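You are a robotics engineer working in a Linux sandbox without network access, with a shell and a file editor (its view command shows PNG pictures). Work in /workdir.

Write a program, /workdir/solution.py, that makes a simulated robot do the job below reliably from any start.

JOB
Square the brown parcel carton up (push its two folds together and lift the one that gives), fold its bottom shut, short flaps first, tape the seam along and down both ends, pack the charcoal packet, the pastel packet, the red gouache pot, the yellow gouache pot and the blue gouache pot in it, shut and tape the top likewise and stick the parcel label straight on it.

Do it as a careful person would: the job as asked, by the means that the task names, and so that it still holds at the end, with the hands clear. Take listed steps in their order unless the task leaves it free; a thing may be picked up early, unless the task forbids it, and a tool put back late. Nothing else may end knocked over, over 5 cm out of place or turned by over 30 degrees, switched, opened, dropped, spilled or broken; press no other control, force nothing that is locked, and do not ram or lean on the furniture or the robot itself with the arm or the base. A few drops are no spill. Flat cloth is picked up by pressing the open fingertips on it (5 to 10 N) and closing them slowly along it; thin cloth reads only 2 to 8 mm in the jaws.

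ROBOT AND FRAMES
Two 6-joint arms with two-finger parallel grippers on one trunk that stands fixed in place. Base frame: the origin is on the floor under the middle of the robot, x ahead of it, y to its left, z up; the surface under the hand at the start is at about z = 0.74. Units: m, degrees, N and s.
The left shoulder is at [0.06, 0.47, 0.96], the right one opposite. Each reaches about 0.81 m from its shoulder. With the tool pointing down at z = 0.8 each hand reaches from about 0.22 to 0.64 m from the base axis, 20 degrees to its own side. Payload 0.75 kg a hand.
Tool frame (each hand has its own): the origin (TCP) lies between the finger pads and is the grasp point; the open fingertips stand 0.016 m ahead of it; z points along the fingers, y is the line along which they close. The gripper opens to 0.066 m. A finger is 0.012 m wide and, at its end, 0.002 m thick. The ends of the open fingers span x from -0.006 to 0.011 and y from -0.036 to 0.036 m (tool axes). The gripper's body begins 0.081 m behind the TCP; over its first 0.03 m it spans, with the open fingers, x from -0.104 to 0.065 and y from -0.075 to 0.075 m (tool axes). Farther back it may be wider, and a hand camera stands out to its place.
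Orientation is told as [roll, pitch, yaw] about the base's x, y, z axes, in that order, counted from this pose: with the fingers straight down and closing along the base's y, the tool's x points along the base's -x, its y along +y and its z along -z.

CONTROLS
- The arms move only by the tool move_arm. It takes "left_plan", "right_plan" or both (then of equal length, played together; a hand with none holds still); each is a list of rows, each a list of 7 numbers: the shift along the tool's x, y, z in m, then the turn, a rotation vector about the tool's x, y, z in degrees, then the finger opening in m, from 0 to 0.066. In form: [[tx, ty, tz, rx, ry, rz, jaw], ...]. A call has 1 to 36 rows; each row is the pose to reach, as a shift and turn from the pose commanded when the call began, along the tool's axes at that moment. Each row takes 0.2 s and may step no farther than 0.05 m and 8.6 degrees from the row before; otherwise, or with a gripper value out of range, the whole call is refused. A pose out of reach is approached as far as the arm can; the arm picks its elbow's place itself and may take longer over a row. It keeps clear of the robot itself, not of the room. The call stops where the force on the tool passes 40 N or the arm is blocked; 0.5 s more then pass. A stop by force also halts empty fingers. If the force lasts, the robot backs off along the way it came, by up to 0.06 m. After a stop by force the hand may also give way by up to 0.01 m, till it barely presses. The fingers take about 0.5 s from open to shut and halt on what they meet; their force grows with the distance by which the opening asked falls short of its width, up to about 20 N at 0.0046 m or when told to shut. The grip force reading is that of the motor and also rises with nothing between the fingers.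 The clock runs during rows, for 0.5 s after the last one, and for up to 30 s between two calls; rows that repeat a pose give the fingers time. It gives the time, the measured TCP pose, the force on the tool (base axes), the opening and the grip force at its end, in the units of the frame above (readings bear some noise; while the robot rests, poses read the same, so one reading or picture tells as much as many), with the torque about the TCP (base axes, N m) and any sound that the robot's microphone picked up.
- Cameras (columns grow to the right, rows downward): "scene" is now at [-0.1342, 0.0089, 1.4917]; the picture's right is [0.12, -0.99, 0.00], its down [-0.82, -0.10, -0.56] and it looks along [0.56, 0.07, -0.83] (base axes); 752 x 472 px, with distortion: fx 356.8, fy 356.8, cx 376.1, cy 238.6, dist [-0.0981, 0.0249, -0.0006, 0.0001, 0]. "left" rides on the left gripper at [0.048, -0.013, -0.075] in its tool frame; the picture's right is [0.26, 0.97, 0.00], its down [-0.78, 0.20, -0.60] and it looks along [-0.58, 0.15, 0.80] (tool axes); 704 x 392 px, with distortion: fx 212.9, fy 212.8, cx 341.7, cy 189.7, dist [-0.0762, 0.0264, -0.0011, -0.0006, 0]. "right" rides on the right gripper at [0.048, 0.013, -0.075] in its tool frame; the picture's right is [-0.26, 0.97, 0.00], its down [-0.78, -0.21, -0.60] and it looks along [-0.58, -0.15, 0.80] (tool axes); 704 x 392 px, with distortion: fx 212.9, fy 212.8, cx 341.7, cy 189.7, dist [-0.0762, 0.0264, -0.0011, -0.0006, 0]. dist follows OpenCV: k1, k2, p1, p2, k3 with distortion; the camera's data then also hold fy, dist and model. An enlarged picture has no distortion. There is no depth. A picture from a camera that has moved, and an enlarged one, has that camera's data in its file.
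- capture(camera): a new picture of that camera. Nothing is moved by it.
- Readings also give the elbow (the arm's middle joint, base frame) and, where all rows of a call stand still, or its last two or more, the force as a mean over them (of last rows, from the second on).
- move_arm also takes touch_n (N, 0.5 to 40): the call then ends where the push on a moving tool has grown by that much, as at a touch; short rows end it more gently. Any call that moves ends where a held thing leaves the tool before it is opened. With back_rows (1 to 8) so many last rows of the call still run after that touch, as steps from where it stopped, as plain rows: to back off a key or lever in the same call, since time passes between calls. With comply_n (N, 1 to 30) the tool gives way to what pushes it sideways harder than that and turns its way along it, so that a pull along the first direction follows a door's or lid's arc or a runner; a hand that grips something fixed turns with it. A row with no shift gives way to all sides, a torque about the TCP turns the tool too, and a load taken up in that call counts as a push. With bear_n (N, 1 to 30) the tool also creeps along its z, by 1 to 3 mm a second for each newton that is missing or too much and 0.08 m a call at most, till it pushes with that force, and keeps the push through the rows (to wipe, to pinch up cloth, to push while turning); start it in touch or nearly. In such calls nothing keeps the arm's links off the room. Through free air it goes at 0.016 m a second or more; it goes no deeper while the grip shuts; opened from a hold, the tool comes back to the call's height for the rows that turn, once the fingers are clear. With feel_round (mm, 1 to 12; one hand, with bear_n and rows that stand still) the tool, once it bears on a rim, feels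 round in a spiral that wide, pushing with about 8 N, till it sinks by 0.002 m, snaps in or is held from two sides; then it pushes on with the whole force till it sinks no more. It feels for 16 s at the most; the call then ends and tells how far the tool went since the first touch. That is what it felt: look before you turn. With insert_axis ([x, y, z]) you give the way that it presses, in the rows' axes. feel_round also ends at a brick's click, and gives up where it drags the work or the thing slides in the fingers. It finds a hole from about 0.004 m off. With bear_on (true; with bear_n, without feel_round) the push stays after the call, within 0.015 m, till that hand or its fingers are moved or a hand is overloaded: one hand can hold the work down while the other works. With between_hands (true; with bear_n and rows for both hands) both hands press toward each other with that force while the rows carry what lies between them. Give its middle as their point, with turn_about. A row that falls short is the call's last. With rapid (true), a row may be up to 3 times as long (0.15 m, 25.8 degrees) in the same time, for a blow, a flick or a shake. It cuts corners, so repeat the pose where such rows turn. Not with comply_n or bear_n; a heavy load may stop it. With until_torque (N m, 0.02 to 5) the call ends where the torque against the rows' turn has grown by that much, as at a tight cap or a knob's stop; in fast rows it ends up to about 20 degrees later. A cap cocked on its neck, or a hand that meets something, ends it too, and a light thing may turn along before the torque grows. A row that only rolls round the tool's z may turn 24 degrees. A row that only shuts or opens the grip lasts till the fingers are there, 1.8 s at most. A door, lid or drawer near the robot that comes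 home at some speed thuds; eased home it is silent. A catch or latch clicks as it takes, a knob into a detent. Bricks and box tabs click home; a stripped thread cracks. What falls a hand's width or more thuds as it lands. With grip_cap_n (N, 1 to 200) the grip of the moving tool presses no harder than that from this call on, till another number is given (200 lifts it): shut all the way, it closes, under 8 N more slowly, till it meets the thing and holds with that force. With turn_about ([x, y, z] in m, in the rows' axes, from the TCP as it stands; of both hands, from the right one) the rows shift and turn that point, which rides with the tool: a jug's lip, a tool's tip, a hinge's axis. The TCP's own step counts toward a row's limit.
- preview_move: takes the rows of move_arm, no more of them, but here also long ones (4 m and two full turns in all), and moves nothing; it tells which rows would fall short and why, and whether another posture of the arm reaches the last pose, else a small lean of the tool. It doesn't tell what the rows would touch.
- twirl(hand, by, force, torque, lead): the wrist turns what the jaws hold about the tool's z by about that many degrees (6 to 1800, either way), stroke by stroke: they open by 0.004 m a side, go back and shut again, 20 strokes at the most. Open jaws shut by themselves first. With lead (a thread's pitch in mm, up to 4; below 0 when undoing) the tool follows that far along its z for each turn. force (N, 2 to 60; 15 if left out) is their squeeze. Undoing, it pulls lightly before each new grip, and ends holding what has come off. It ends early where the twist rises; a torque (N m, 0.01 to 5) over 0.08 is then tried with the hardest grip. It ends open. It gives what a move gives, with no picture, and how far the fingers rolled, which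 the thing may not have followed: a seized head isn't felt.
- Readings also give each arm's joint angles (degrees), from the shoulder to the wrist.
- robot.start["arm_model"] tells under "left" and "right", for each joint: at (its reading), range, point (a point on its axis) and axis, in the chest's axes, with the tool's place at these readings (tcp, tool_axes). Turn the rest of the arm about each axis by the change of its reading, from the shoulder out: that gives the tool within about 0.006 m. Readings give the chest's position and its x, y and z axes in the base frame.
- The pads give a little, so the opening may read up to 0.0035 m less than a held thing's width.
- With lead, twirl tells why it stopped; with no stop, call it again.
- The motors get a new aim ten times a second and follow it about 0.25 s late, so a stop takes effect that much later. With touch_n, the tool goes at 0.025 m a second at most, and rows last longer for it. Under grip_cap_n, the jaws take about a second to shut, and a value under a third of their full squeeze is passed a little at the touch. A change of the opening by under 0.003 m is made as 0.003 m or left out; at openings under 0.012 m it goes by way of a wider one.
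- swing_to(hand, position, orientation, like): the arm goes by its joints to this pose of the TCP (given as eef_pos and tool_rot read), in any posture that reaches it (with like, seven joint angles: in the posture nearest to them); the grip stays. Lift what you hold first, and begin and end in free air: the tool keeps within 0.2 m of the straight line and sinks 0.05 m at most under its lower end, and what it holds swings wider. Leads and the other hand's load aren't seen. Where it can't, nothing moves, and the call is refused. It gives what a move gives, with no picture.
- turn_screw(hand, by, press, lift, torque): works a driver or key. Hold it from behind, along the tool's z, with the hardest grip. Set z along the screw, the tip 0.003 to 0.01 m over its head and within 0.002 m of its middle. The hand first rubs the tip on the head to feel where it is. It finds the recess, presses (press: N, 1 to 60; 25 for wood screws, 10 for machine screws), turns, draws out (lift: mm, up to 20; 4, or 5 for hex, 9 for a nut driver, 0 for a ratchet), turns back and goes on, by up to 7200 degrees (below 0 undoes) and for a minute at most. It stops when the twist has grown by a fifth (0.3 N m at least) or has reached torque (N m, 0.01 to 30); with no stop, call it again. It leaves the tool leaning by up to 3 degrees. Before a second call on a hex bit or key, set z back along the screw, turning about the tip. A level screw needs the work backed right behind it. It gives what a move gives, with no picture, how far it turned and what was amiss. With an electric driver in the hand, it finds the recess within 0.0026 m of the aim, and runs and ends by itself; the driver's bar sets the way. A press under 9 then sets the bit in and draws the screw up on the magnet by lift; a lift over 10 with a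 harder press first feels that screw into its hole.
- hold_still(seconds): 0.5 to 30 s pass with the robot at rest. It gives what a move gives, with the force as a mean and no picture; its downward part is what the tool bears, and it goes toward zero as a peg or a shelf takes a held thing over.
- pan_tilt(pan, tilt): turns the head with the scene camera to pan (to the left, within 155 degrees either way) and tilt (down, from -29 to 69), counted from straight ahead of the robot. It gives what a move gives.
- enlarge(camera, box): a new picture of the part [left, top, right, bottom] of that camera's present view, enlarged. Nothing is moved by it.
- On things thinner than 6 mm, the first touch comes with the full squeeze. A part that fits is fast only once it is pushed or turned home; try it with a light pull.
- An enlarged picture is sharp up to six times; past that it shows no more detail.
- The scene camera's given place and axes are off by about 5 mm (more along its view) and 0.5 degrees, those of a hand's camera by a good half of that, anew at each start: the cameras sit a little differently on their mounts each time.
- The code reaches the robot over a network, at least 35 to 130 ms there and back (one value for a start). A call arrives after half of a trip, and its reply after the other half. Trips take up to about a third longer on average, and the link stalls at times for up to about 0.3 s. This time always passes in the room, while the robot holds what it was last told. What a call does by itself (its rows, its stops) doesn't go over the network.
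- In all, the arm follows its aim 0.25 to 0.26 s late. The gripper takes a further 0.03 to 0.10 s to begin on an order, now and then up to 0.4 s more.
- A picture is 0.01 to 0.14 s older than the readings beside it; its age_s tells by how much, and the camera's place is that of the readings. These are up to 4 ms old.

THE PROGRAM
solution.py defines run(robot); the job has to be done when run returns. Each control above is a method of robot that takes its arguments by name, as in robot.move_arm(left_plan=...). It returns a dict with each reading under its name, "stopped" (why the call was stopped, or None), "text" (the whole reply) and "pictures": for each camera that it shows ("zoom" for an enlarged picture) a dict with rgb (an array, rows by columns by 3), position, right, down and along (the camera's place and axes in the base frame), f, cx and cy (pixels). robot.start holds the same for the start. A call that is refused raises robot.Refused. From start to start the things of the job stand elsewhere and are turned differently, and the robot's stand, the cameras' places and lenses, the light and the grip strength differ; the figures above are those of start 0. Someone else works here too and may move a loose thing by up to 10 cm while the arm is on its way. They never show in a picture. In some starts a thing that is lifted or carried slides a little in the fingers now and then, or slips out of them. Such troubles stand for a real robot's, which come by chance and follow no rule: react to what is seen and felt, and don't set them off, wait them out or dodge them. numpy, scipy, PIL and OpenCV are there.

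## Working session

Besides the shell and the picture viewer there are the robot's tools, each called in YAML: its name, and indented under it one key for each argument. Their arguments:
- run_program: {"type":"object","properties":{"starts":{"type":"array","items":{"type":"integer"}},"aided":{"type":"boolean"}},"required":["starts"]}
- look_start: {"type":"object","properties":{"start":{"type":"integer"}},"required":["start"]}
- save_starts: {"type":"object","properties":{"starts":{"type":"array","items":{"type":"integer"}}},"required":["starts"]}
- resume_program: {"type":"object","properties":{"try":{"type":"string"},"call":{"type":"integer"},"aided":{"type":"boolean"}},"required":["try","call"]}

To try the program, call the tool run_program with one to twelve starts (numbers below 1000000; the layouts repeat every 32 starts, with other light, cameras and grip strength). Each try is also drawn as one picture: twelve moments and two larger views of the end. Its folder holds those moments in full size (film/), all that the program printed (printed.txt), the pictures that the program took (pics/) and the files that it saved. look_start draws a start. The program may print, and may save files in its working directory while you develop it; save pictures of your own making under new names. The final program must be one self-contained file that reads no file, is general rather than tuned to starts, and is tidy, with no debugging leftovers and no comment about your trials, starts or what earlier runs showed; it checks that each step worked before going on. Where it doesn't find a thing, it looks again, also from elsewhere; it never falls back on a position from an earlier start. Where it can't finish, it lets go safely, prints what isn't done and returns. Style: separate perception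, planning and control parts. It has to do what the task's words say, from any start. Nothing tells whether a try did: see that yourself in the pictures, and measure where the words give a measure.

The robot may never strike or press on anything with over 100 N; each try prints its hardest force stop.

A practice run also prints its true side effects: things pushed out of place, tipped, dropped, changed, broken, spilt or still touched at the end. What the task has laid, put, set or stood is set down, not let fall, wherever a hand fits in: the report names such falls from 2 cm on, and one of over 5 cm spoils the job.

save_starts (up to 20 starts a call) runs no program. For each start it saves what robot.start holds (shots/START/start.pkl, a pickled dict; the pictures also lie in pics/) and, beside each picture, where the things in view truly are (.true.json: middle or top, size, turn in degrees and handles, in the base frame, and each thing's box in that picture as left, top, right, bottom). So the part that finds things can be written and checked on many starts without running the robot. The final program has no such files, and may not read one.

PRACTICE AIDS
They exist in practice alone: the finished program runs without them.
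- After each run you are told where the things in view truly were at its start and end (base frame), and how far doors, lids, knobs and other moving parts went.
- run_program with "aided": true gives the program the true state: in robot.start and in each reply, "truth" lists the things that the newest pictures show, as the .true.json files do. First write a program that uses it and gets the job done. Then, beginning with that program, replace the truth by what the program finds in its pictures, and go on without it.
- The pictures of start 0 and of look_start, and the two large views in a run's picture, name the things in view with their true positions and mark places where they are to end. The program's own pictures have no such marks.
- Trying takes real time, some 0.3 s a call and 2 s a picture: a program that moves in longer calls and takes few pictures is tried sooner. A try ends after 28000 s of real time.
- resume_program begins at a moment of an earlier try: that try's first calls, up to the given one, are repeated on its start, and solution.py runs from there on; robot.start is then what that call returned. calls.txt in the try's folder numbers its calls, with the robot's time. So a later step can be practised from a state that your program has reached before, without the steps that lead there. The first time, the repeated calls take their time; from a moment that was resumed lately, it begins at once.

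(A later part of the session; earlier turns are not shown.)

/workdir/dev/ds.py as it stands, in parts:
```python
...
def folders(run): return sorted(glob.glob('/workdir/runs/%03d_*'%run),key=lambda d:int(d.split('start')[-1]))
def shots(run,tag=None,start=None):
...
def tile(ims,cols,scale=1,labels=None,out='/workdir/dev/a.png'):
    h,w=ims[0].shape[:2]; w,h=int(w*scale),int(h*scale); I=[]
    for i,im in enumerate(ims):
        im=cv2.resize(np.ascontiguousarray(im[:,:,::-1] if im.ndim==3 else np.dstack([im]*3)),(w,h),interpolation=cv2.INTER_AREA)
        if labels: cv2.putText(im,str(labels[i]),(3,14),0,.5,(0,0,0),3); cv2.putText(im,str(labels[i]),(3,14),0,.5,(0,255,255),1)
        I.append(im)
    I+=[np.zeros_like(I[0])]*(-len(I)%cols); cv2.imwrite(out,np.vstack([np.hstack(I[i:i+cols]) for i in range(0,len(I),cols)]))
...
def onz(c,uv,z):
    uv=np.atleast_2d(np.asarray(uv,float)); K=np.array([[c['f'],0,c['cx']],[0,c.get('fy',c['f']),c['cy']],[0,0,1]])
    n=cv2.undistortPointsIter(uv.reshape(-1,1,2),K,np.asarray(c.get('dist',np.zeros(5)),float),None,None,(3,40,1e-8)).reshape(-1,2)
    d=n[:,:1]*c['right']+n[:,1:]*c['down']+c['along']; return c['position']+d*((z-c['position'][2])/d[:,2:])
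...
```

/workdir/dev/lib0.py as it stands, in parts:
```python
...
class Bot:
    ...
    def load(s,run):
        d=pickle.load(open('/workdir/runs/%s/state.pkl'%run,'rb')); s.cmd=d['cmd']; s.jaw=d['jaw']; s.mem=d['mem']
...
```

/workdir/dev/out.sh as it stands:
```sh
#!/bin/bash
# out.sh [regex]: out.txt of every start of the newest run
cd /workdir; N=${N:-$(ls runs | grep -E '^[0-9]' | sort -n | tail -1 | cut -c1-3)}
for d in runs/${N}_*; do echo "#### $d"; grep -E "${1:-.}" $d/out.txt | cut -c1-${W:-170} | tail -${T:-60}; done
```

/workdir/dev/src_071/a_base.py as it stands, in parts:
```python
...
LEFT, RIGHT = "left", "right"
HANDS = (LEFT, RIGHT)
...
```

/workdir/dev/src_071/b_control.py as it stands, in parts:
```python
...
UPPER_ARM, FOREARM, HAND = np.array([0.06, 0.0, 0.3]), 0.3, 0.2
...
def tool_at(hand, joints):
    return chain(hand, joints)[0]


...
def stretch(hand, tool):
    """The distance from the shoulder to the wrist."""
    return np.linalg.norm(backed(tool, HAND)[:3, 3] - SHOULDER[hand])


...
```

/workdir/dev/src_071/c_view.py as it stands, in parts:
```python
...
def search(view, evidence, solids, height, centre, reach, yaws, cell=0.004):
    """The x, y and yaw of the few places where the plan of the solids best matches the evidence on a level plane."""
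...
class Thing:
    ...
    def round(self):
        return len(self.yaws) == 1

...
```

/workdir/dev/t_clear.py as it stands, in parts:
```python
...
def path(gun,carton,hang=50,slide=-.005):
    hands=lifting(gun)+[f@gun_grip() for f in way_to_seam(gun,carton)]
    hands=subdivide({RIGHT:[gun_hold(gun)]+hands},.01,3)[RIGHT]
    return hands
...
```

View /workdir/dev/a.png

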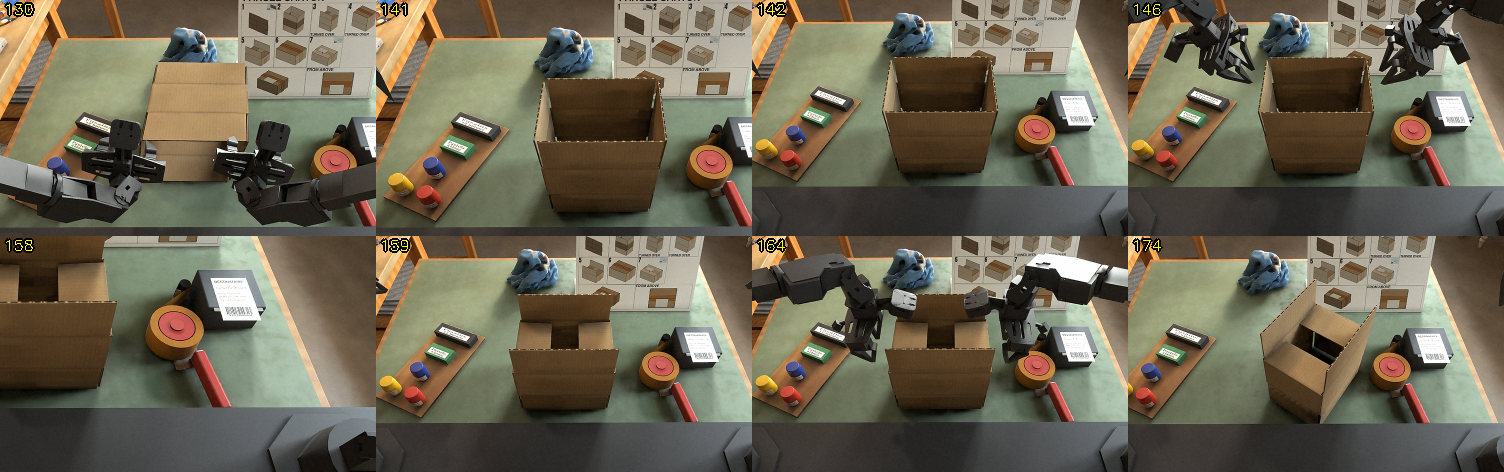

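```bash
cd /workdir/dev; python3 -c "
import cv2,numpy as np,glob,json
from ds import tile
d='/workdir/runs/072_start17/pics/'
fs=['174','179','182','202']
tile([cv2.imread(d+f+'_zoom.png')[:,:,::-1] for f in fs],2,.9,fs)
"; cd ..; N=073 W=200 T=400 dev/out.sh . | awk '/start17/{f=1} /start18/{f=0} f' | awk '/== s4/{f=1} /== s5/{f=0} f' | head -24; cat dev/rep.py | head -30
```

```text
== s4 @115 t=268.5
   seen Carton [350   0] -91 [4. 2.] 0.97 0.73 0.02 | true [350  -3 876] y-91
   seen Carton [350   0] -91 [7. 2.] 0.97 0.71 0.03 | true [350  -3 876] y-91
[122] short1 l p[349  85 909] e[ 0 -5  4] w40 | r p[345 -86 910] e[0 3 5] w40
[123] short l p[348  97 896] e[-1 -4  1] w40 | r p[344 -97 897] e[-1  4  3] w40
   gun at [ 342 -297  740] y12 rest [ 345 -299  740] y12 red tape gun [ 344 -301  769] y10.0 t0
   seen Carton [350   1] -92 [-1.  3.] 0.97 0.86 0.02 | true [348  -2 876] y-91
   seen Carton [349   2] -91 [-1.  2.] 0.9 0.85 0.03 | true [348  -2 876] y-91
137 carry 0 gap -9 give 12 hold z -24 rest 14 wallz 876 F 27 -28
138 carry 4 gap -5 give 8 hold z -25 rest 15 wallz 877 F 6 -16
   seen Carton [352 -57] -33 [0. 0.] 0.98 0.89 0.06 | true in [352 -57 921] y-34.0
   seen Carton [354 -58] -33 [-0. -0.] 0.98 0.9 0.05 | true [355 -58 876] y-34
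[150] long l p[356  -3 950] e[ 5 -2 17] w52 | r p[355 -98 944] e[ 0  4 11] w39
   T bb=82 bt=0 fb=90 lb=94 rb=94
   seen Carton [345 -72] -30 [90. 90.] 0.87 0.93 0.02 | true in [350 -76 921] y-32.0
[154] astride l p[299 -41 945] e[ 5 -3 15] w52 | r p[ 442 -397 1137] e[-1  2  1] w39
   T bb=89 bt=-3 fb=89 lb=94 lt=0 rb=94
[161] lifted r p[ 384 -303  947] e[1 1 0] w22 q[  27    5  106    0   69 -165]
   gun 47.0 1 0.98 0.79 roller err [1 3 2]
   seen Carton [332 -76] -29 [90. 90.] 0.85 0.97 0.02 | true in [339 -82 921] y-30.0
   gun 47.0 1 0.99 0.73 roller err [0 3 1]
183 108 9 125 > 108 10 11 124 e 1 9 b 335 -84 -31 depth 31 rips 3 shift [0 4 0]
   gun 47.0 1 0.91 0.76 roller err [ 4 10  5]
199 8 2 96 > 8 1 10 96 e 2 11 b 335 -84 -31 depth 10 rips 4 shift [0 0 0]
"""rep.py run start from to: wanted / hand-measured / true roller per call (carton frame, height over lid)"""
from ds import *
import re
r,s,a,b=map(int,sys.argv[1:5]); C=None
d='/workdir/runs/%03d_start%d/'%(r,s); rows=pickle.load(open(d+'log.pkl','rb'))
o=[l for f in [d+'out.txt']+sorted(glob.glob('/workdir/runs/*_start%d/out.txt'%s))[::-1] for l in open(f) if l.startswith('cal')]
off=np.array([float(x) for x in re.findall(r'\[([^\]]*)\]',o[0])[3].split()])
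for i,(n,name,kw,rp,w) in enumerate(rows[:-1]):
    T={t['name'].replace('brown parcel ',''):t for t in rp.get('truth',[])}
    if 'carton inside' in T: t=T['carton inside']; C=level(*t['top'][:2],.876 if t['top'][2]>.88 else .793,wrap(t['yaw']+45,180)-45)
    if a<=n<=b and name=='move_arm' and 'red tape gun' in T:
        M=corrected(RIGHT,pose(rp['right_eef_pos'],Rotation.from_euler('xyz',rp['right_tool_rot'],degrees=True).as_matrix()@DOWN),np.delete(rp['right_joint angles'],2),off)
        t=T['red tape gun']; like=M@invert(gun_grip()); c=np.array(t['centre']); R=Rotation.align_vectors([np.array(t['handles'][0])-c,like[:3,1]],[[-.094,-.0165,0],Y],weights=[np.inf,1])[0].as_matrix()
        L=invert(C)@pose(c-GUN_Z*R[:,2],R); W=invert(C)@rows[i+1][4][RIGHT]@invert(gun_grip()); H=invert(C)@like
        ri=lambda L:round(np.degrees(np.arctan2(-L[2,0],L[0,0])))
        print(n,*mm(place(W,ROLLER)-LID*Z),ri(W),'|',*mm(place(H,ROLLER)-LID*Z),ri(H),'|',*mm(place(L,ROLLER)-LID*Z),ri(L),'b',*mm(C[:2,3]),round(yaw_of(C)),rp.get('heard') or '')
```

View /workdir/dev/a.png

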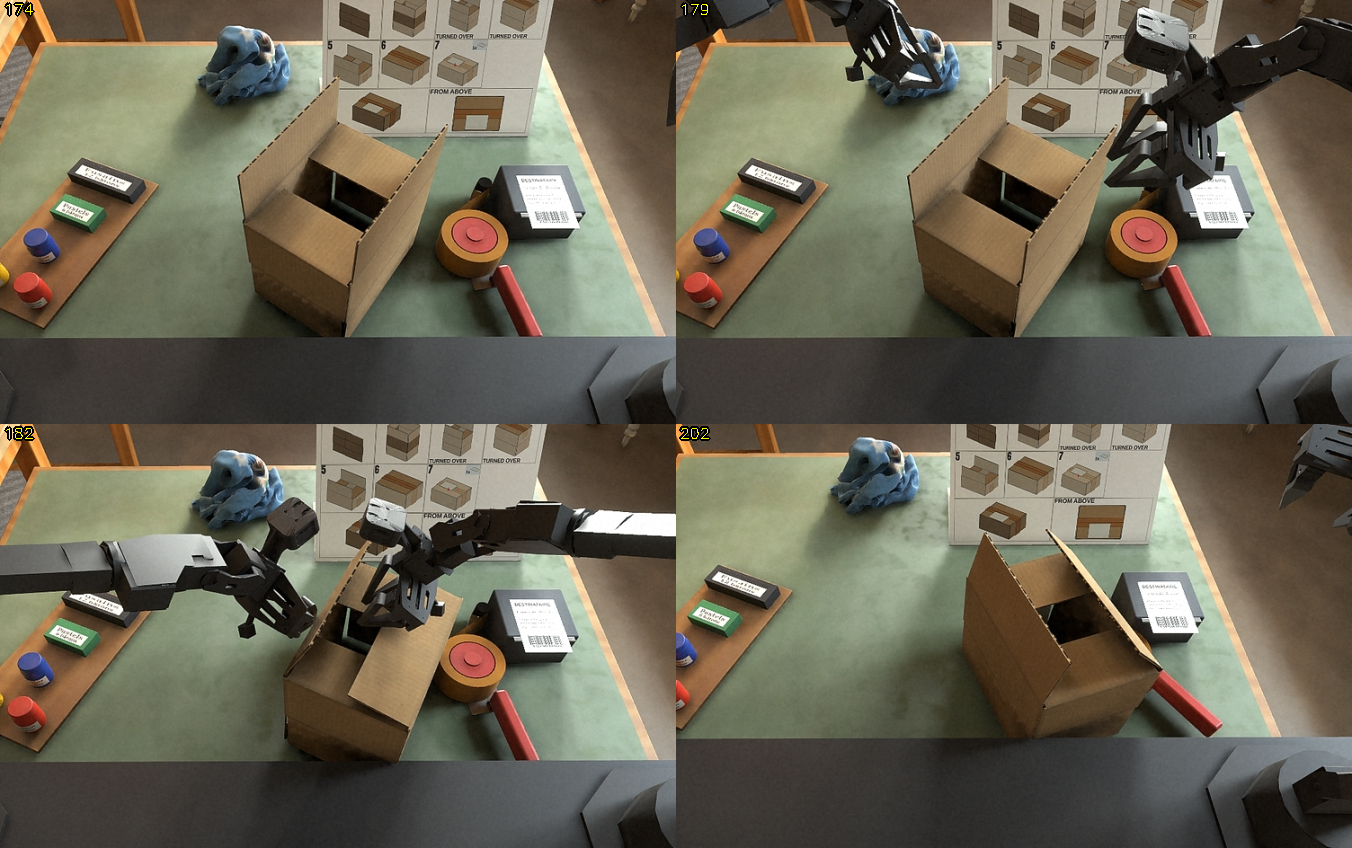

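```bash
cd /workdir/dev; cat > longstat.py <<'EOF'
import sys,re,glob,numpy as np
for run in sys.argv[1:]:
  for d in sorted(glob.glob('/workdir/runs/%03d_*'%int(run))):
    L=open(d+'/out.txt').read().split('\n'); o=[]
    tr=lambda l:re.search(r'true (in )?\[ ?(-?\d+) +(-?\d+) +(\d+)\] y(-?\d+)',l)
    for i,l in enumerate(L):
        if re.match(r'\[\d+\] long ',l):
            a=next(tr(x) for x in L[i::-1] if tr(x)); bs=[tr(x) for x in L[i:] if tr(x)][:2]
            A=np.array([float(a[k]) for k in(2,3,5)]); A[2]=(A[2]+125)%180-125; s=''
            for b in bs:
                B=np.array([float(b[k]) for k in(2,3,5)]); B[2]=(B[2]+125)%180-125; c,n=np.cos(np.radians(A[2])),np.sin(np.radians(A[2])); D=B-A
                s+=' (%d,%d,%d)'%(c*D[0]+n*D[1],-n*D[0]+c*D[1],D[2])
            o.append(s if a[4]>'850' else '')
    print(d[-11:],*o)
EOF
python3 longstat.py 68 69 70 73; cd ..; echo; awk '/== s8/{f=1} f' runs/073_start18/out.txt | head -22 | cut -c1-260; echo; grep -n "STOP" runs/073_start23/out.txt | head -3 | cut -c1-250; awk '/== s13/{f=1} f' runs/073_start23/out.txt | grep -v "seen\|gun 4\|gun 5\|tape [0-3]" | head -40 | cut -c1-170
```

```text
/068_start1  (3,-6,4) (3,-11,4) 
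068_start15  (3,-6,-2) (3,-11,-2) 
068_start32  (2,1,3) (6,-2,3) 
068_start35  (0,-9,5) (1,-14,5) 
068_start38  (17,12,2) (18,6,2) 
068_start40  (0,-10,0)
068_start41  (3,-9,3) (3,-13,3) 
068_start42  (1,-7,3) (0,-13,4) 
068_start43  (6,-7,6) (5,-12,6)
068_start44  (4,-13,6) (4,-18,6) 
069_start33  (4,-11,0) (3,-15,0) 
069_start34  (2,-16,2) (2,-19,3) 
069_start36  (1,-15,2) (1,-21,2) 
069_start37  (9,1,2) (10,-2,2) 
069_start39  (2,-13,8) (1,-17,7)
069_start40  (6,-2,-1) (4,-9,-1)
069_start43  (9,0,3) (9,-3,3) 
069_start45  (0,-11,3) (-2,-20,3) 
069_start46  (2,-3,7) (1,-10,7) 
069_start74  (2,-6,1) (2,-10,1)     
070_start39  (5,-9,7) (4,-14,7) 
070_start40  (2,-9,3) (2,-13,3) 
070_start46  (5,5,2) (5,0,2) 
070_start47  (3,-8,2) (1,-17,2) 
070_start64  (1,-7,10) (1,-12,10) 
070_start67  (2,-6,2) (1,-11,2) 
070_start70  (7,1,9) (8,-2,9) 
070_start73  (4,-17,2) (4,-21,3) 
070_start74  (4,-8,-1) (4,-13,-1) 
070_start76  (1,-16,4) (1,-22,4) 
073_start17  (5,-17,2) (0,-28,4)
073_start18  (2,-5,0) (1,-12,0)
073_start23  (14,15,1) (13,11,1) 

== s8 @306 t=693.7
   seen Carton [360  52] -99 [-27. -27.] 1.0 0.97 0.01 | true in [359  45 748] y-98.0
   above None
  !! TROUBLE 320 something is in the way of the hands
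   seen Carton [360  52] -99 [-27. -27.] 1.0 0.98 0.01 | true in [359  45 748] y-98.0
   marks [0.87]
   above None
  !! TROUBLE 339 something is in the way of the hands
   seen Carton [360  52] -99 [-27. -27.] 1.0 0.98 0.01 | true in [359  45 748] y-98.0
   marks [0.88]
   above None
  !! TROUBLE 358 something is in the way of the hands
   seen Carton [360  52] -99 [-27. -27.] 1.0 0.98 0.01 | true in [359  45 748] y-98.0
   marks [0.87]
   above None
  !! TROUBLE 377 something is in the way of the hands
   seen Carton [360  52] -99 [-27. -27.] 1.0 0.98 0.01 | true in [359  45 748] y-98.0
   marks [0.87]
   above None
  !! TROUBLE 396 something is in the way of the hands
   seen Carton [360  52] -99 [-27. -27.] 1.0 0.98 0.01 | true in [359  45 748] y-98.0
   marks [0.87]

191:  [631] STOP stopped in row 9 (right hand): the force on the tool passed its limit 
192:  [633] STOP stopped in row 6 (right hand): the force on the tool passed its limit 
193:  [635] STOP stopped in row 4 (right hand): the force on the tool passed its limit 
== s13 @435 t=935.1
[443] short1 l p[370 136 827] e[ 0 -4  5] w39 | r p[348 -32 829] e[4 4 8] w40
[444] short l p[371 142 821] e[  0 -11   9] w39 | r p[343 -41 822] e[ 1  8 11] w40
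   gun at [ 352 -286  740] y13 rest [ 345 -291  740] y12 red tape gun [ 359 -284  769] y12.0 t0
460 carry 0 gap -9 give 9 hold z -9 rest 15 wallz 792 F 19 -24
461 carry 4 gap -8 give 8 hold z -8 rest 15 wallz 792 F 14 -14
[473] long l p[373   8 861] e[ 3 -2 11] w53 | r p[381 -86 863] e[ 1  4 13] w41
   T bb=90 bt=90 ft=90 lt=90 rt=90
[477] astride l p[338  -8 861] e[ 7  0 13] w52 | r p[ 462 -392 1167] e[0 0 0] w41
   T bt=90 fb=90 ft=90 lb=89 lt=90 rt=90
[484] lifted r p[ 395 -294  947] e[ 1 -1  0] w22 q[  28    7  103    0   70 -165]
509 95 14 128 > 136 -7 -16 116 e 15 -3 b 385 -39 -31 depth 42 rips 2 shift [0 4 0]
525 8 2 96 > 8 -5 10 96 e 1 13 b 385 -39 -31 depth 10 rips 4 shift [0 0 0]
540 -122 3 85 > -129 -1 4 87 e -5 6 b 384 -39 -31 depth 11 rips 3 shift [0 0 0]
559 -108 -33 41 > -140 -18 -56 52 e -9 -3 b 384 -39 -31 depth 29 rips 3 shift [0 0 0]
[569] flat r p[ 300 -315  763] e[3 2 4] w22
red tape gun [ 364 -281  769] y13.0 t0
  !! TROUBLE 583 the tape has not taken all along
   gun at [ 357 -283  740] y14 rest [ 345 -291  740] y12 red tape gun [ 364 -281  769] y13.0 t0
[608] lifted r p[ 388 -296  947] e[ 1 -2  0] w22 q[  28    6  104    0   70 -165]
  !! SNAG 630 [ 2 -2 19]
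630 99 0 127 > 105 12 14 125 e 3 19 b 381 -34 -30 depth 36 rips 2 shift [ 0 15  8]
  [631] STOP stopped in row 9 (right hand): the force on the tool passed its limit 
  [633] STOP stopped in row 6 (right hand): the force on the tool passed its limit 
  [635] STOP stopped in row 4 (right hand): the force on the tool passed its limit 
  !! TROUBLE 636 something is in the way of the hands
  [637] STOP stopped in row 4 (right hand): the force on the tool passed its limit 
  [639] STOP stopped in row 4 (right hand): the force on the tool passed its limit 
  [641] STOP stopped in row 5 (right hand): the arm was blocked; the commanded pose
  !! TROUBLE 642 something is in the way of the hands
  [643] STOP stopped in row 4 (right hand): the force on the tool passed its limit 
  [645] STOP stopped in row 5 (right hand): the arm was blocked; the commanded pose
  [647] STOP stopped in row 4 (right hand): the force on the tool passed its limit 
  !! TROUBLE 648 something is in the way of the hands
  [649] STOP stopped in row 3 (right hand): the force on the tool passed its limit 
  [651] STOP stopped in row 5 (right hand): the arm was blocked; the commanded pose
  [653] STOP stopped in row 4 (right hand): the force on the tool passed its limit 
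  !! TROUBLE 654 something is in the way of the hands
  [655] STOP stopped in row 4 (right hand): the force on the tool passed its limit 
  [657] STOP stopped in row 4 (right hand): the force on the tool passed its limit 
```

```bash
cd /workdir/dev; python3 rep.py 73 23 492 510; echo; python3 rep.py 73 23 612 640; grep -n "^cal\|tape 0" ../runs/073_start23/out.txt | cut -c1-220; python3 - <<'EOF'
import pickle
rows=pickle.load(open('/workdir/runs/073_start18/log.pkl','rb'))
for n,name,kw,rp,w in rows:
    if 309<=n<=320: print(n,name,len(kw.get('left_plan',[])) if isinstance(kw,dict) else '',rp.get('left_eef_pos'),rp.get('left_tool_rot'),rp.get('left_joint angles'),[ (k,str(v)[:200]) for k,v in rp.items() if 'reach' in k or k=='stopped' and v])
EOF
```

```text
492 135 6 -36 119 | 133 4 -34 119 | 138 3 -39 118 b 385 -39 -31 
493 129 6 -34 121 | 132 5 -32 120 | 136 3 -38 119 b 385 -39 -31 
494 123 6 -31 122 | 129 2 -31 121 | 135 1 -37 120 b 385 -39 -31 
495 118 6 -30 123 | 127 1 -31 121 | 135 -2 -40 119 b 385 -39 -31 
496 114 6 -28 124 | 125 1 -28 122 | 136 1 -41 118 b 385 -39 -31 rip
497 110 6 -27 125 | 120 2 -28 123 | 136 2 -44 118 b 385 -39 -31 
498 106 6 -25 126 | 118 1 -28 123 | 135 0 -46 118 b 385 -39 -31 
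499 102 6 -24 127 | 114 1 -28 124 | 136 -1 -50 117 b 385 -39 -31 
500 98 7 -23 127 | 111 0 -28 125 | 135 -4 -51 117 b 385 -39 -31 
501 94 7 -21 128 | 110 1 -26 125 | 136 -5 -52 117 b 385 -39 -31 
502 94 7 -21 128 | 110 1 -27 125 | 135 -4 -51 117 b 385 -39 -31 
503 94 7 -33 128 | 110 1 -36 126 | 136 -5 -62 117 b 385 -39 -31 snap, rip
504 94 7 1 128 | 108 -1 -9 126 | 135 -7 -36 117 b 385 -39 -31 
505 94 7 -14 128 | 109 3 -15 126 | 136 -3 -41 117 b 385 -39 -31 
506 94 7 15 128 | 107 0 6 126 | 137 -7 -23 116 b 385 -39 -31 
507 92 7 0 129 | 107 1 -1 126 | 135 -7 -28 117 b 385 -39 -31 
508 92 7 25 125 | 106 2 17 123 | 137 -8 -11 113 b 385 -39 -31 
509 91 7 14 129 | 107 2 13 126 | 136 -7 -16 116 b 385 -39 -31 
510 91 7 44 121 | 93 7 43 121 | 103 3 29 118 b 385 -39 -31 

612 164 24 -24 120 | 166 24 -24 119 | 171 22 -31 119 b 381 -34 -30 
614 147 24 -31 117 | 143 20 -51 118 | 148 17 -59 118 b 381 -34 -30 
615 141 24 -29 118 | 135 18 -42 119 | 140 16 -49 119 b 381 -34 -30 
616 135 24 -27 120 | 132 20 -35 120 | 136 17 -42 120 b 381 -34 -30 
617 129 24 -25 121 | 129 20 -31 121 | 136 17 -40 119 b 381 -34 -30 
618 123 24 -23 122 | 127 20 -26 122 | 137 17 -38 119 b 381 -34 -30 
619 117 24 -20 124 | 125 21 -23 122 | 135 18 -35 119 b 381 -34 -30 
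620 112 24 -19 125 | 121 21 -20 123 | 135 18 -36 118 b 381 -34 -30 
621 108 24 -17 125 | 118 22 -17 123 | 136 20 -36 117 b 381 -34 -30 
622 104 24 -16 126 | 116 21 -15 124 | 136 20 -36 117 b 381 -34 -30 rip
623 100 24 -15 127 | 114 21 -12 124 | 138 19 -37 116 b 381 -34 -30 
624 96 24 -13 128 | 112 22 -9 125 | 137 19 -35 116 b 381 -34 -30 
625 96 24 -13 128 | 112 22 -9 125 | 137 19 -35 116 b 381 -34 -30 
626 96 24 -25 128 | 112 23 -11 125 | 136 19 -36 117 b 381 -34 -30 
627 96 24 9 128 | 112 20 16 125 | 136 16 -10 117 b 381 -34 -30 rip
628 96 24 -6 128 | 112 23 9 125 | 136 18 -17 117 b 381 -34 -30 
629 96 24 23 128 | 99 22 37 127 | 117 13 14 121 b 381 -34 -30 
630 94 24 9 129 | 98 24 29 127 | 105 12 14 125 b 381 -34 -30 
631 159 18 -27 118 | 159 18 -25 117 | 166 7 -38 116 b 381 -34 -30 
632 159 18 -27 118 | 160 18 -25 117 | 166 7 -38 116 b 381 -34 -30 
633 164 26 -5 117 | 165 26 -4 117 | 171 13 -17 116 b 381 -34 -30 
634 164 26 -5 117 | 166 27 -2 117 | 171 14 -16 116 b 381 -34 -30 
635 164 25 -7 117 | 165 25 -6 116 | 171 13 -20 115 b 381 -34 -30 
636 164 25 -7 117 | 165 26 -6 116 | 171 14 -18 115 b 381 -34 -30 
637 164 14 -19 115 | 164 14 -18 114 | 171 0 -29 113 b 381 -34 -30 
638 164 14 -19 115 | 165 14 -18 114 | 171 -1 -30 113 b 381 -34 -30 
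639 163 11 -24 115 | 164 12 -22 114 | 170 -1 -33 113 b 381 -34 -30 
640 163 11 -24 115 | 163 11 -22 114 | 168 -3 -32 114 b 381 -34 -30 
2:cal 31 0 [-6 -1  4] [0.  0.  0.8] [ 0.3 -0.4  0.1  0.8 -0.1  2.7] [-1.  -0.2  0.   0.8  2.7  0.9]
75:0.39 0.40 0.41    tape 0 ###
179:0.04 0.30 0.40    tape 0 .##
309 enlarge 0 None None None []
310 enlarge 0 None None None []
311 enlarge 0 None None None []
312 enlarge 0 None None None []
313 move_arm 0 [0.3802, 0.4, 1.0932] [-7.6, 33.5, 123.1] [-1.7, -22.9, 0.0, 113.2, 25.7, 66.2, 118.2] []
314 move_arm 0 [0.2315, 0.3644, 0.9649] [1.2, -3.5, 82.8] [34.2, -25.4, 0.0, 133.4, -2.6, 74.8, 117.7] []
315 enlarge 0 None None None []
316 move_arm 0 [0.2334, 0.3694, 0.8206] [1.0, -5.3, 84.8] [34.2, -4.1, 0.0, 148.6, -6.5, 39.1, 124.1] []
317 enlarge 0 None None None []
318 move_arm 0 [0.2346, 0.3693, 0.8089] [0.3, -5.8, 85.6] [34.8, -1.5, 0.0, 149.3, -8.2, 35.6, 127.1] [('left hand out of reach, approached as far as the arm can', "row 2 (row 2: the arm would meet the robot's body; short by 0.006 m and 0.0 degrees)")]
319 move_arm 0 [0.2324, 0.3698, 0.8075] [0.3, -5.2, 85.0] [34.5, -1.7, 0.0, 150.0, -7.6, 34.7, 125.9] [('left hand out of reach, approached as far as the arm can', "row 2 (row 2: the arm would meet the robot's body; short by 0.008 m and 1.0 degrees)")]
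320 move_arm 0 [0.2338, 0.3696, 0.8066] [-0.2, -5.4, 85.9] [34.8, -1.4, 0.0, 149.9, -8.4, 34.3, 127.7] [('left hand out of reach, approached as far as the arm can', "row 3 (row 3: the arm would meet the robot's body; short by 0.012 m and 0.0 degrees)")]
```

```bash
cd /workdir/dev; python3 - <<'EOF'
from ds import *
rows=pickle.load(open('/workdir/runs/073_start23/log.pkl','rb'))
for i,(n,name,kw,rp,w) in enumerate(rows[:-1]):
    if name=='move_arm' and 'right_plan' in kw and (n in(489,490,491,610,611,612,614,616) or 630<=n<=640):
        q=np.delete(rp['right_joint angles'],2); print(n,q.round(),'F',np.round(rp['right_wrist_force']),'st %.0f'%(1e3*stretch(RIGHT,tool_at(RIGHT,q))),'want %.0f'%(1e3*stretch(RIGHT,rows[i+1][4][RIGHT])),(rp['stopped'] or '')[:60])
print('max',np.linalg.norm(UPPER_ARM)+FOREARM)
for d in folders(70)+folders(73):
    rows=pickle.load(open(d+'/log.pkl','rb')); o=[]
    for h in HANDS:
        S=[(stretch(h,tool_at(h,np.delete(r[3][h+'_joint angles'],2))),np.linalg.norm(r[3][h+'_wrist_force']),r[0]) for r in rows if h+'_joint angles' in r[3]]
        s=max(S); f=max(S,key=lambda x:x[1]); o.append('%s st %.0f F%.0f @%d; F %.0f st %.0f @%d'%(h[0],s[0]*1e3,s[1],s[2],f[1],f[0]*1e3,f[2]))
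    print(d[-7:],*o,sep=' | ')
EOF
```

```text
max 0.6059411708155671
start39 | l st 574 F19 @398; F 30 st 328 @295 | r st 604 F13 @4; F 34 st 343 @295
start40 | l st 574 F19 @111; F 33 st 322 @279 | r st 591 F27 @1; F 36 st 348 @279
start46 | l st 572 F21 @112; F 32 st 325 @277 | r st 583 F21 @564; F 34 st 343 @277
start47 | l st 574 F18 @112; F 30 st 419 @137 | r st 593 F9 @3; F 36 st 342 @460
start64 | l st 573 F20 @112; F 30 st 325 @296 | r st 604 F8 @3; F 36 st 345 @296
start67 | l st 574 F21 @112; F 30 st 327 @298 | r st 603 F20 @1; F 32 st 347 @298
start70 | l st 573 F19 @111; F 29 st 330 @276 | r st 601 F6 @3; F 34 st 343 @276
start73 | l st 574 F18 @387; F 30 st 333 @283 | r st 599 F5 @1; F 35 st 352 @283
start74 | l st 573 F18 @110; F 31 st 326 @309 | r st 587 F24 @624; F 33 st 342 @309
start76 | l st 574 F18 @112; F 29 st 416 @137 | r st 582 F17 @332; F 33 st 347 @311
start17 | l st 575 F18 @112; F 30 st 331 @275 | r st 606 F5 @1; F 34 st 349 @275
start18 | l st 572 F18 @111; F 31 st 327 @273 | r st 588 F4 @3; F 37 st 342 @273
start23 | l st 574 F20 @110; F 31 st 416 @135 | r st 599 F2 @4; F 36 st 562 @614
```

```bash
cd /workdir/dev; python3 - <<'EOF'
from ds import *
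rows=pickle.load(open('/workdir/runs/073_start23/log.pkl','rb'))
for i,(n,name,kw,rp,w) in enumerate(rows[:-1]):
    if name=='move_arm' and (n in(489,490,491,492,610,611,612,614,615,616) or 630<=n<=638):
        q=np.delete(rp['right_joint angles'],2); print(n,q.round(),'F',np.round(rp['right_wrist_force']),'st %.0f'%(1e3*stretch(RIGHT,tool_at(RIGHT,q))),'want %.0f'%(1e3*stretch(RIGHT,rows[i+1][4][RIGHT])),rp['right_eef_pos'],(rp['stopped'] or '')[:200] if n in(631,633) else '')
T=[r[3]['truth'] for r in rows if 'truth' in r[3]][600]
print([(t['name'],t.get('centre'),t.get('size'),t.get('yaw')) for t in T if 'carton' not in t['name'] or 'leaflet' in t['name']])
tile([s['pic']['rgb'] for s in shots(73,'held_gun',23)[-3:]][:1]+[cv2.resize(cv2.imread(sorted(glob.glob('/workdir/runs/073_start23/film/*'))[-1])[:,:,::-1],(752,472))],2,1)
EOF
```

```text
490 [ 15.  46.  52.  51.  66. -49.] F [18.  4. -5.] st 568 want 568 [0.618, -0.1694, 0.9621] 
491 [ 15.  46.  52.  51.  68. -48.] F [-13.  -4.  -5.] st 568 want 568 [0.6126, -0.1685, 0.9623] 
492 [ 15.  46.  52.  52.  68. -48.] F [-4. -1. -2.] st 568 want 568 [0.6106, -0.1666, 0.964] 
612 [ 12.  47.  53.  63.  67. -60.] F [-19.  -4.  -5.] st 566 want 566 [0.6305, -0.1823, 0.9701] 
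614 [ 16.  46.  55.  56.  64. -55.] F [ 33.   8. -10.] st 562 want 562 [0.615, -0.1586, 0.9479] 
615 [ 16.  46.  55.  57.  65. -54.] F [  4.   2. -10.] st 562 want 562 [0.6111, -0.1575, 0.9541] 
616 [ 16.  46.  55.  57.  65. -53.] F [ 4.  1. -9.] st 562 want 562 [0.6097, -0.1561, 0.9595] 
630 [ 15.  43.  55.  63.  70. -50.] F [-7. -3. -2.] st 562 want 562 [0.5941, -0.1493, 1.0056] 
631 [ 13.  45.  55.  59.  65. -58.] F [-15.  -3.  -6.] st 562 want 562 [0.6219, -0.1757, 0.9739] stopped in row 9 (right hand): the force on the tool passed its limit at 40 N (the readings are from after the stop); the commanded pose is now the measured one
632 [ 13.  45.  55.  59.  65. -58.] F [-13.  -2.  -6.] st 562 want 562 [0.6221, -0.1757, 0.974] 
633 [ 13.  44.  54.  60.  66. -57.] F [-15.  -2.  -6.] st 564 want 564 [0.6256, -0.1773, 0.9952] stopped in row 6 (right hand): the force on the tool passed its limit at 40 N (the readings are from after the stop); the commanded pose is now the measured one
634 [ 13.  44.  54.  60.  66. -57.] F [-15.  -3.  -5.] st 565 want 564 [0.6263, -0.1778, 0.9969] 
635 [ 13.  43.  54.  60.  65. -58.] F [-16.  -4.  -6.] st 564 want 563 [0.6243, -0.176, 0.9948] 
636 [ 13.  43.  54.  60.  66. -58.] F [-16.  -2.  -6.] st 564 want 563 [0.6244, -0.176, 0.9953] 
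637 [ 15.  43.  53.  54.  65. -53.] F [ 7.  1. -1.] st 566 want 565 [0.6207, -0.1717, 0.989] 
638 [ 15.  43.  53.  54.  65. -53.] F [ 1. -1. -0.] st 566 want 565 [0.6211, -0.1729, 0.9886] 
[('charcoal packet', [0.333, -0.006, 0.759], [0.14, 0.045, 0.024], -119.0), ('pastel packet', [0.424, -0.06, 0.758], [0.085, 0.045, 0.022], -121.0), ('red gouache pot', [0.407, 0.015, 0.769], [0.042, 0.042, 0.052], -34.0), ('yellow gouache pot', [0.355, -0.079, 0.769], [0.042, 0.042, 0.052], -34.0), ('blue gouache pot', [0.381, -0.036, 0.769], [0.042, 0.042, 0.052], -35.0), ('parcel label', [0.443, -0.398, 0.815], [0.076, 0.114, 0.0], -93.0)]
```

View /workdir/dev/a.png

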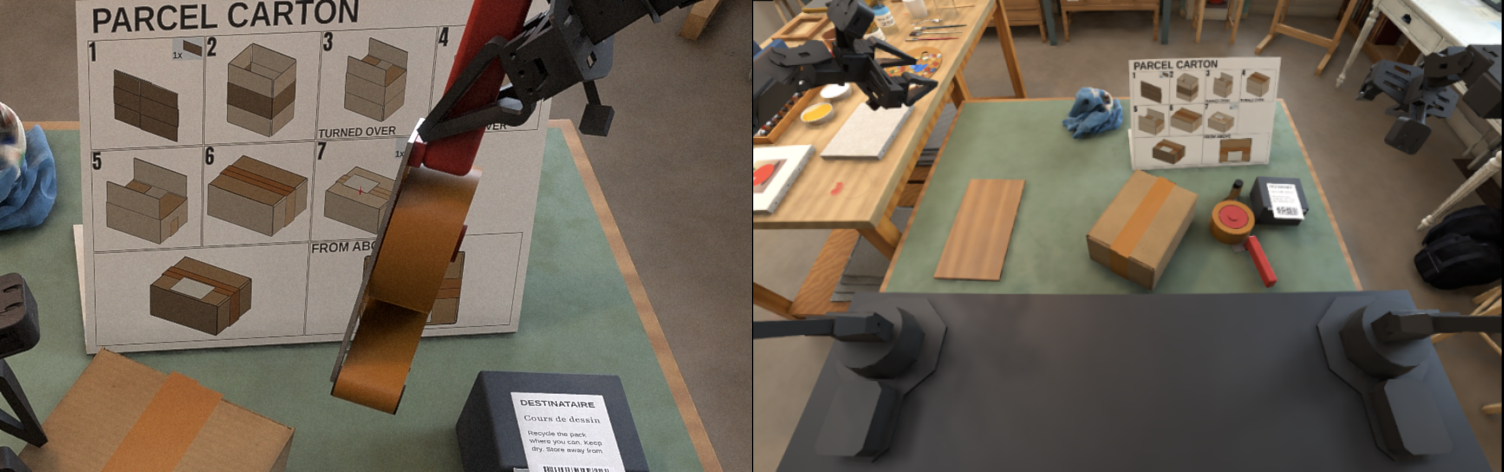

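```bash
cd /workdir/dev; python3 - <<'EOF'
from ds import *
import json
seen={}
for d in sorted(glob.glob('/workdir/runs/0[5-7]*_start*'))[::-1]:
    st=int(d.split('start')[-1])%32
    if st in seen or not os.path.exists(d+'/log.pkl'): continue
    try: rows=pickle.load(open(d+'/log.pkl','rb'))
    except Exception: continue
    for r in rows:
        t=[t for t in r[3].get('truth',[]) if 'leaflet' in t['name']]
        if t: seen[st]=t[0]; break
for f in glob.glob('/workdir/shots/*/*.true.json')+glob.glob('/workdir/shots/*/*/*.true.json'):
    st=int(f.split('/shots/')[1].split('/')[0])%32; J=json.load(open(f)); J=J if isinstance(J,list) else J.get('things',[])
    for t in J:
        if 'leaflet' in t['name']: seen.setdefault(st,t)
for k in sorted(seen): print(k,seen[k].get('centre'),seen[k].get('size'),seen[k].get('yaw'))
c=json.load(open('/workdir/runs/072_start23/pics/008_scene.json')); c={k:np.array(v) if isinstance(v,list) else v for k,v in c.items()}
c.setdefault('f',c.get('fx')); print(onz(c,[[380,168],[516,163]],.74))
EOF
ls /workdir/shots | tr '\n' ' '
```

```text
0 [0.71, -0.302, 0.873] [0.42, 0.193, 0.265] -90.0
1 [0.751, -0.279, 0.873] [0.42, 0.193, 0.265] -79.0
2 [0.732, -0.359, 0.873] [0.42, 0.193, 0.265] -102.0
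3 [0.717, -0.321, 0.873] [0.42, 0.193, 0.265] -86.0
4 [0.722, -0.283, 0.873] [0.42, 0.193, 0.265] -84.0
5 [0.724, -0.317, 0.873] [0.42, 0.193, 0.265] -88.0
6 [0.712, -0.257, 0.873] [0.42, 0.193, 0.265] -96.0
7 [0.764, -0.218, 0.873] [0.42, 0.193, 0.265] -81.0
8 [0.724, -0.226, 0.873] [0.42, 0.193, 0.265] -105.0
9 [0.748, -0.284, 0.873] [0.42, 0.193, 0.265] -89.0
10 [0.712, -0.313, 0.873] [0.42, 0.193, 0.265] -95.0
11 [0.697, -0.292, 0.873] [0.42, 0.193, 0.265] -102.0
12 [0.762, -0.253, 0.873] [0.42, 0.193, 0.265] -96.0
13 [0.744, -0.263, 0.873] [0.42, 0.193, 0.265] -104.0
14 [0.706, -0.27, 0.873] [0.42, 0.193, 0.265] -110.0
15 [0.757, -0.322, 0.873] [0.42, 0.193, 0.265] -79.0
17 [0.76, -0.252, 0.873] [0.42, 0.193, 0.265] -90.0
18 [0.712, -0.312, 0.873] [0.42, 0.193, 0.265] -103.0
23 [0.729, -0.21, 0.873] [0.42, 0.193, 0.265] -86.0
[[ 0.631 -0.012  0.74 ]
 [ 0.658 -0.437  0.74 ]]
```

```bash
cd /workdir/dev; python3 - <<'EOF'
from ds import *
for d in folders(70)+folders(73):
    rows=pickle.load(open(d+'/log.pkl','rb')); h=RIGHT
    S=np.array([(stretch(h,tool_at(h,np.delete(r[3][h+'_joint angles'],2))),np.linalg.norm(r[3][h+'_wrist_force']),r[0]) for r in rows if h+'_joint angles' in r[3] and .018<r[3]['right_grip_width']<.026 and not r[3].get('stopped')])
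    o=[]
    for a,b in((.5,.54),(.54,.555),(.555,.6)):
        s=S[(S[:,0]>a)&(S[:,0]<=b)]; o.append('%2d: %s'%(len(s),np.sort(s[:,1])[::-1][:3].round()))
    print(d[-7:],*o,'max st %.0f'%(S[:,0].max()*1e3),sep=' | ')
EOF
cat > /workdir/solution.py <<'EOF'
import numpy as np
from scipy.spatial.transform import Rotation
def run(robot):
    r=robot.start
    def go(d,n):
        nonlocal r
        for i in range(n):
            if 'right_tool_rot' not in r: r=robot.hold_still(seconds=.5)
            R=Rotation.from_euler('xyz',r['right_tool_rot'],degrees=True).as_matrix()@np.diag([-1,1,-1])
            r=robot.move_arm(right_plan=[[*(R.T@np.array(d)).tolist(),0,0,0,0.]])
            print(d,np.round(np.array(r['right_eef_pos'])*1e3),np.round(r['right_wrist_force']),np.round(r['right_joint angles'],1)[[1,3]],(r['stopped'] or '')[22:70])
    go([0,0,.015],5); go([-.015,0,0],4); go([.015,0,0],5); go([0,0,-.015],3)
EOF
```

```text
start39 | 55: [20. 20. 18.] | 21: [21. 17. 16.] | 22: [19. 18. 17.] | max st 560
start40 | 37: [22. 21. 19.] | 34: [26. 25. 25.] | 30: [25. 25. 25.] | max st 578
start46 | 41: [21. 21. 19.] | 32: [23. 21. 21.] | 24: [19. 19. 19.] | max st 561
start47 | 97: [22. 22. 21.] | 20: [21. 21. 21.] |  4: [22. 22. 20.] | max st 560
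start64 | 31: [21. 20. 19.] | 23: [23. 23. 18.] | 30: [23. 22. 21.] | max st 564
start67 | 55: [22. 22. 21.] | 36: [22. 22. 21.] |  8: [22. 21. 19.] | max st 562
start70 | 38: [22. 20. 19.] |  2: [19.  8.] | 44: [24. 24. 23.] | max st 570
start73 | 38: [22. 21. 20.] | 62: [22. 21. 21.] |  8: [22. 21. 18.] | max st 570
start74 | 53: [23. 21. 21.] | 31: [21. 20. 19.] | 51: [24. 23. 23.] | max st 560
start76 | 48: [20. 20. 20.] | 38: [21. 21. 21.] |  8: [22. 21. 20.] | max st 563
start17 | 22: [19. 19. 18.] |  2: [20. 13.] | 19: [23. 22. 18.] | max st 565
start18 | 16: [20. 17. 17.] | 16: [20. 12. 12.] | 17: [24. 21. 19.] | max st 566
start23 | 62: [20. 19. 19.] | 13: [20. 19. 19.] | 88: [36. 23. 22.] | max st 575
```

resume_program:
  try: "073_start23"
  call: 612

```text
start 23: the program ran to its end; ended at 1314 s after 17 calls; force stops 1, the hardest at 40 N; side effects: wj gun is still touched; picture: runs/074_start23/film.png
truly, at the start (base frame, m): brown parcel carton middle [0.377, 0.163, 0.742], turned -100.0 degrees; charcoal packet middle [0.545, 0.395, 0.76], turned -92.0 degrees; brown parcel carton inside top [0.333, 0.171, 0.828], turned -100.0 degrees; pastel packet middle [0.46, 0.398, 0.759], turned -92.0 degrees; red gouache pot middle [0.294, 0.359, 0.774], turned -92.0 degrees; yellow gouache pot middle [0.297, 0.449, 0.774], turned -92.0 degrees; blue gouache pot middle [0.37, 0.401, 0.774], turned -92.0 degrees; parcel label middle [0.443, -0.398, 0.815], turned -93.0 degrees; brown parcel carton back bottom flap middle [0.255, 0.012, 0.752], turned to 0.0 degrees (shut 90.0, open 0.0); brown parcel carton back wall middle [0.348, -0.004, 0.752], turned to 178.0 degrees (shut 90.0, open 0.0); brown parcel carton back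 top flap middle [0.44, -0.02, 0.752], turned to 0.0 degrees (shut 90.0, open 0.0); brown parcel carton front bottom flap middle [0.284, 0.179, 0.742], turned to 0.0 degrees (shut 90.0, open 0.0); parcel goods board middle [0.42, 0.399, 0.744], turned -92.0 degrees; brown parcel carton left bottom flap middle [0.294, 0.213, 0.749], turned to 0.0 degrees (shut 90.0, open 0.0); brown parcel carton left wall middle [0.383, 0.198, 0.749], turned to 2.0 degrees (shut 90.0, open 0.0); brown parcel carton front top flap middle [0.469, 0.147, 0.742], turned to 0.0 degrees (shut 90.0, open 0.0)
truly, at the end (base frame, m): brown parcel carton middle [0.425, 0.041, 0.792], turned -30.0 degrees; charcoal packet middle [0.333, -0.006, 0.759], turned -119.0 degrees; brown parcel carton inside top [0.381, -0.034, 0.748], turned -30.0 degrees; pastel packet middle [0.424, -0.06, 0.758], turned -121.0 degrees; red gouache pot middle [0.406, 0.015, 0.769], turned -34.0 degrees; yellow gouache pot middle [0.354, -0.079, 0.769], turned -34.0 degrees; blue gouache pot middle [0.381, -0.036, 0.769], turned -35.0 degrees; parcel label middle [0.443, -0.398, 0.815], turned -93.0 degrees; brown parcel carton front top flap middle [0.403, 0.004, 0.843], turned to 90.3 degrees (shut 90.0, open 0.0); red tape gun middle [0.633, -0.192, 0.841], turned 151.0 degrees; brown parcel carton left top flap middle [0.311, 0.006, 0.839], turned to 90.0 degrees (shut 90.0, open 0.0); brown parcel carton back top flap middle [0.356, -0.07, 0.843], turned to 90.0 degrees (shut 90.0, open 0.0); carton leaflet middle [0.752, -0.209, 0.873], turned -88.0 degrees; brown parcel carton right top flap middle [0.448, -0.072, 0.839], turned to 90.0 degrees (shut 90.0, open 0.0); brown parcel carton front bottom flap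 middle [0.403, 0.004, 0.742], turned to 90.0 degrees (shut 90.0, open 0.0); brown parcel carton left wall middle [0.274, 0.028, 0.792], turned to 91.1 degrees (shut 90.0, open 0.0)
truly, parts that move: brown parcel carton back bottom flap turns from 90 (shut) to 0 (open) degrees: 0 at the start, 0 to 90.3 on the way, 90 at the end; brown parcel carton back wall turns from 90 (shut) to 0 (open) degrees: 178 at the start, 45 to 178 on the way, 88.9 at the end; brown parcel carton back top flap turns from 90 (shut) to 0 (open) degrees: 0 at the start, -54.9 to 90.3 on the way, 90 at the end; brown parcel carton front bottom flap turns from 90 (shut) to 0 (open) degrees: 0 at the start, 0 to 90.4 on the way, 90 at the end; brown parcel carton left bottom flap turns from 90 (shut) to 0 (open) degrees: 0 at the start, -8.7 to 152.3 on the way, 89.7 at the end; brown parcel carton left wall turns from 90 (shut) to 0 (open) degrees: 2 at the start, 2 to 135 on the way, 91.1 at the end; brown parcel carton front top flap turns from 90 (shut) to 0 (open) degrees: 0 at the start, -57.9 to 90.3 on the way, 90.3 at the end; brown parcel carton left top flap turns from 90 (shut) to 0 (open) degrees: 0 at the start, -8.2 to 141.5 on the way, 90 at the end
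[0, 0, 0.015] [ 631. -182.  981.] [-17.  -3.  -7.] [47.  51.6] 
[0, 0, 0.015] [ 631. -182.  990.] [-13.  -2.  -6.] [46.9 49.9] 
[0, 0, 0.015] [ 632. -182. 1004.] [-14.  -2.  -7.] [46.7 47.5] 
[0, 0, 0.015] [ 632. -182. 1018.] [-11.  -1.  -8.] [46.5 45.2] 
[0, 0, 0.015] [ 632. -182. 1032.] [-12.  -2.  -8.] [46.3 42.9] 
[-0.015, 0, 0] [ 622. -184.  996.] [38.  8. -8.] [45.6 50.3] 
[-0.015, 0, 0] [ 608. -187.  951.] [ 31.   6. -10.] [45.7 57.5] 
[-0.015, 0, 0] [ 602. -189.  932.] [-14.  -3.  -4.] [45.8 60.6] t hand): the force on the tool passed its limit 
[-0.015, 0, 0] [ 591. -194.  910.] [21.  3. -7.] [45.2 65.5] 
[0.015, 0, 0] [ 601. -189.  936.] [-17.  -3.  -4.] [45.1 61. ] 
[0.015, 0, 0] [ 615. -188.  934.] [-19.  -4.  -4.] [48.9 54.2] 
[0.015, 0, 0] [ 631. -188.  934.] [-21.  -3.  -5.] [53.5 45.3] 
[0.015, 0, 0] [ 646. -187.  933.] [-24.  -4.  -4.] [59.6 33.6] 
[0.015, 0, 0] [ 660. -187.  977.] [-29.  -5.   5.] [64.3 16.7] 
[0, 0, -0.015] [ 657. -188.  942.] [-12.  -3.   3.] [64.1 23.4] 
[0, 0, -0.015] [ 657. -187.  918.] [-1. -1.  2.] [65.3 25.5] 
[0, 0, -0.015] [ 656. -187.  898.] [1. 1. 1.] [66.  27.8]
```

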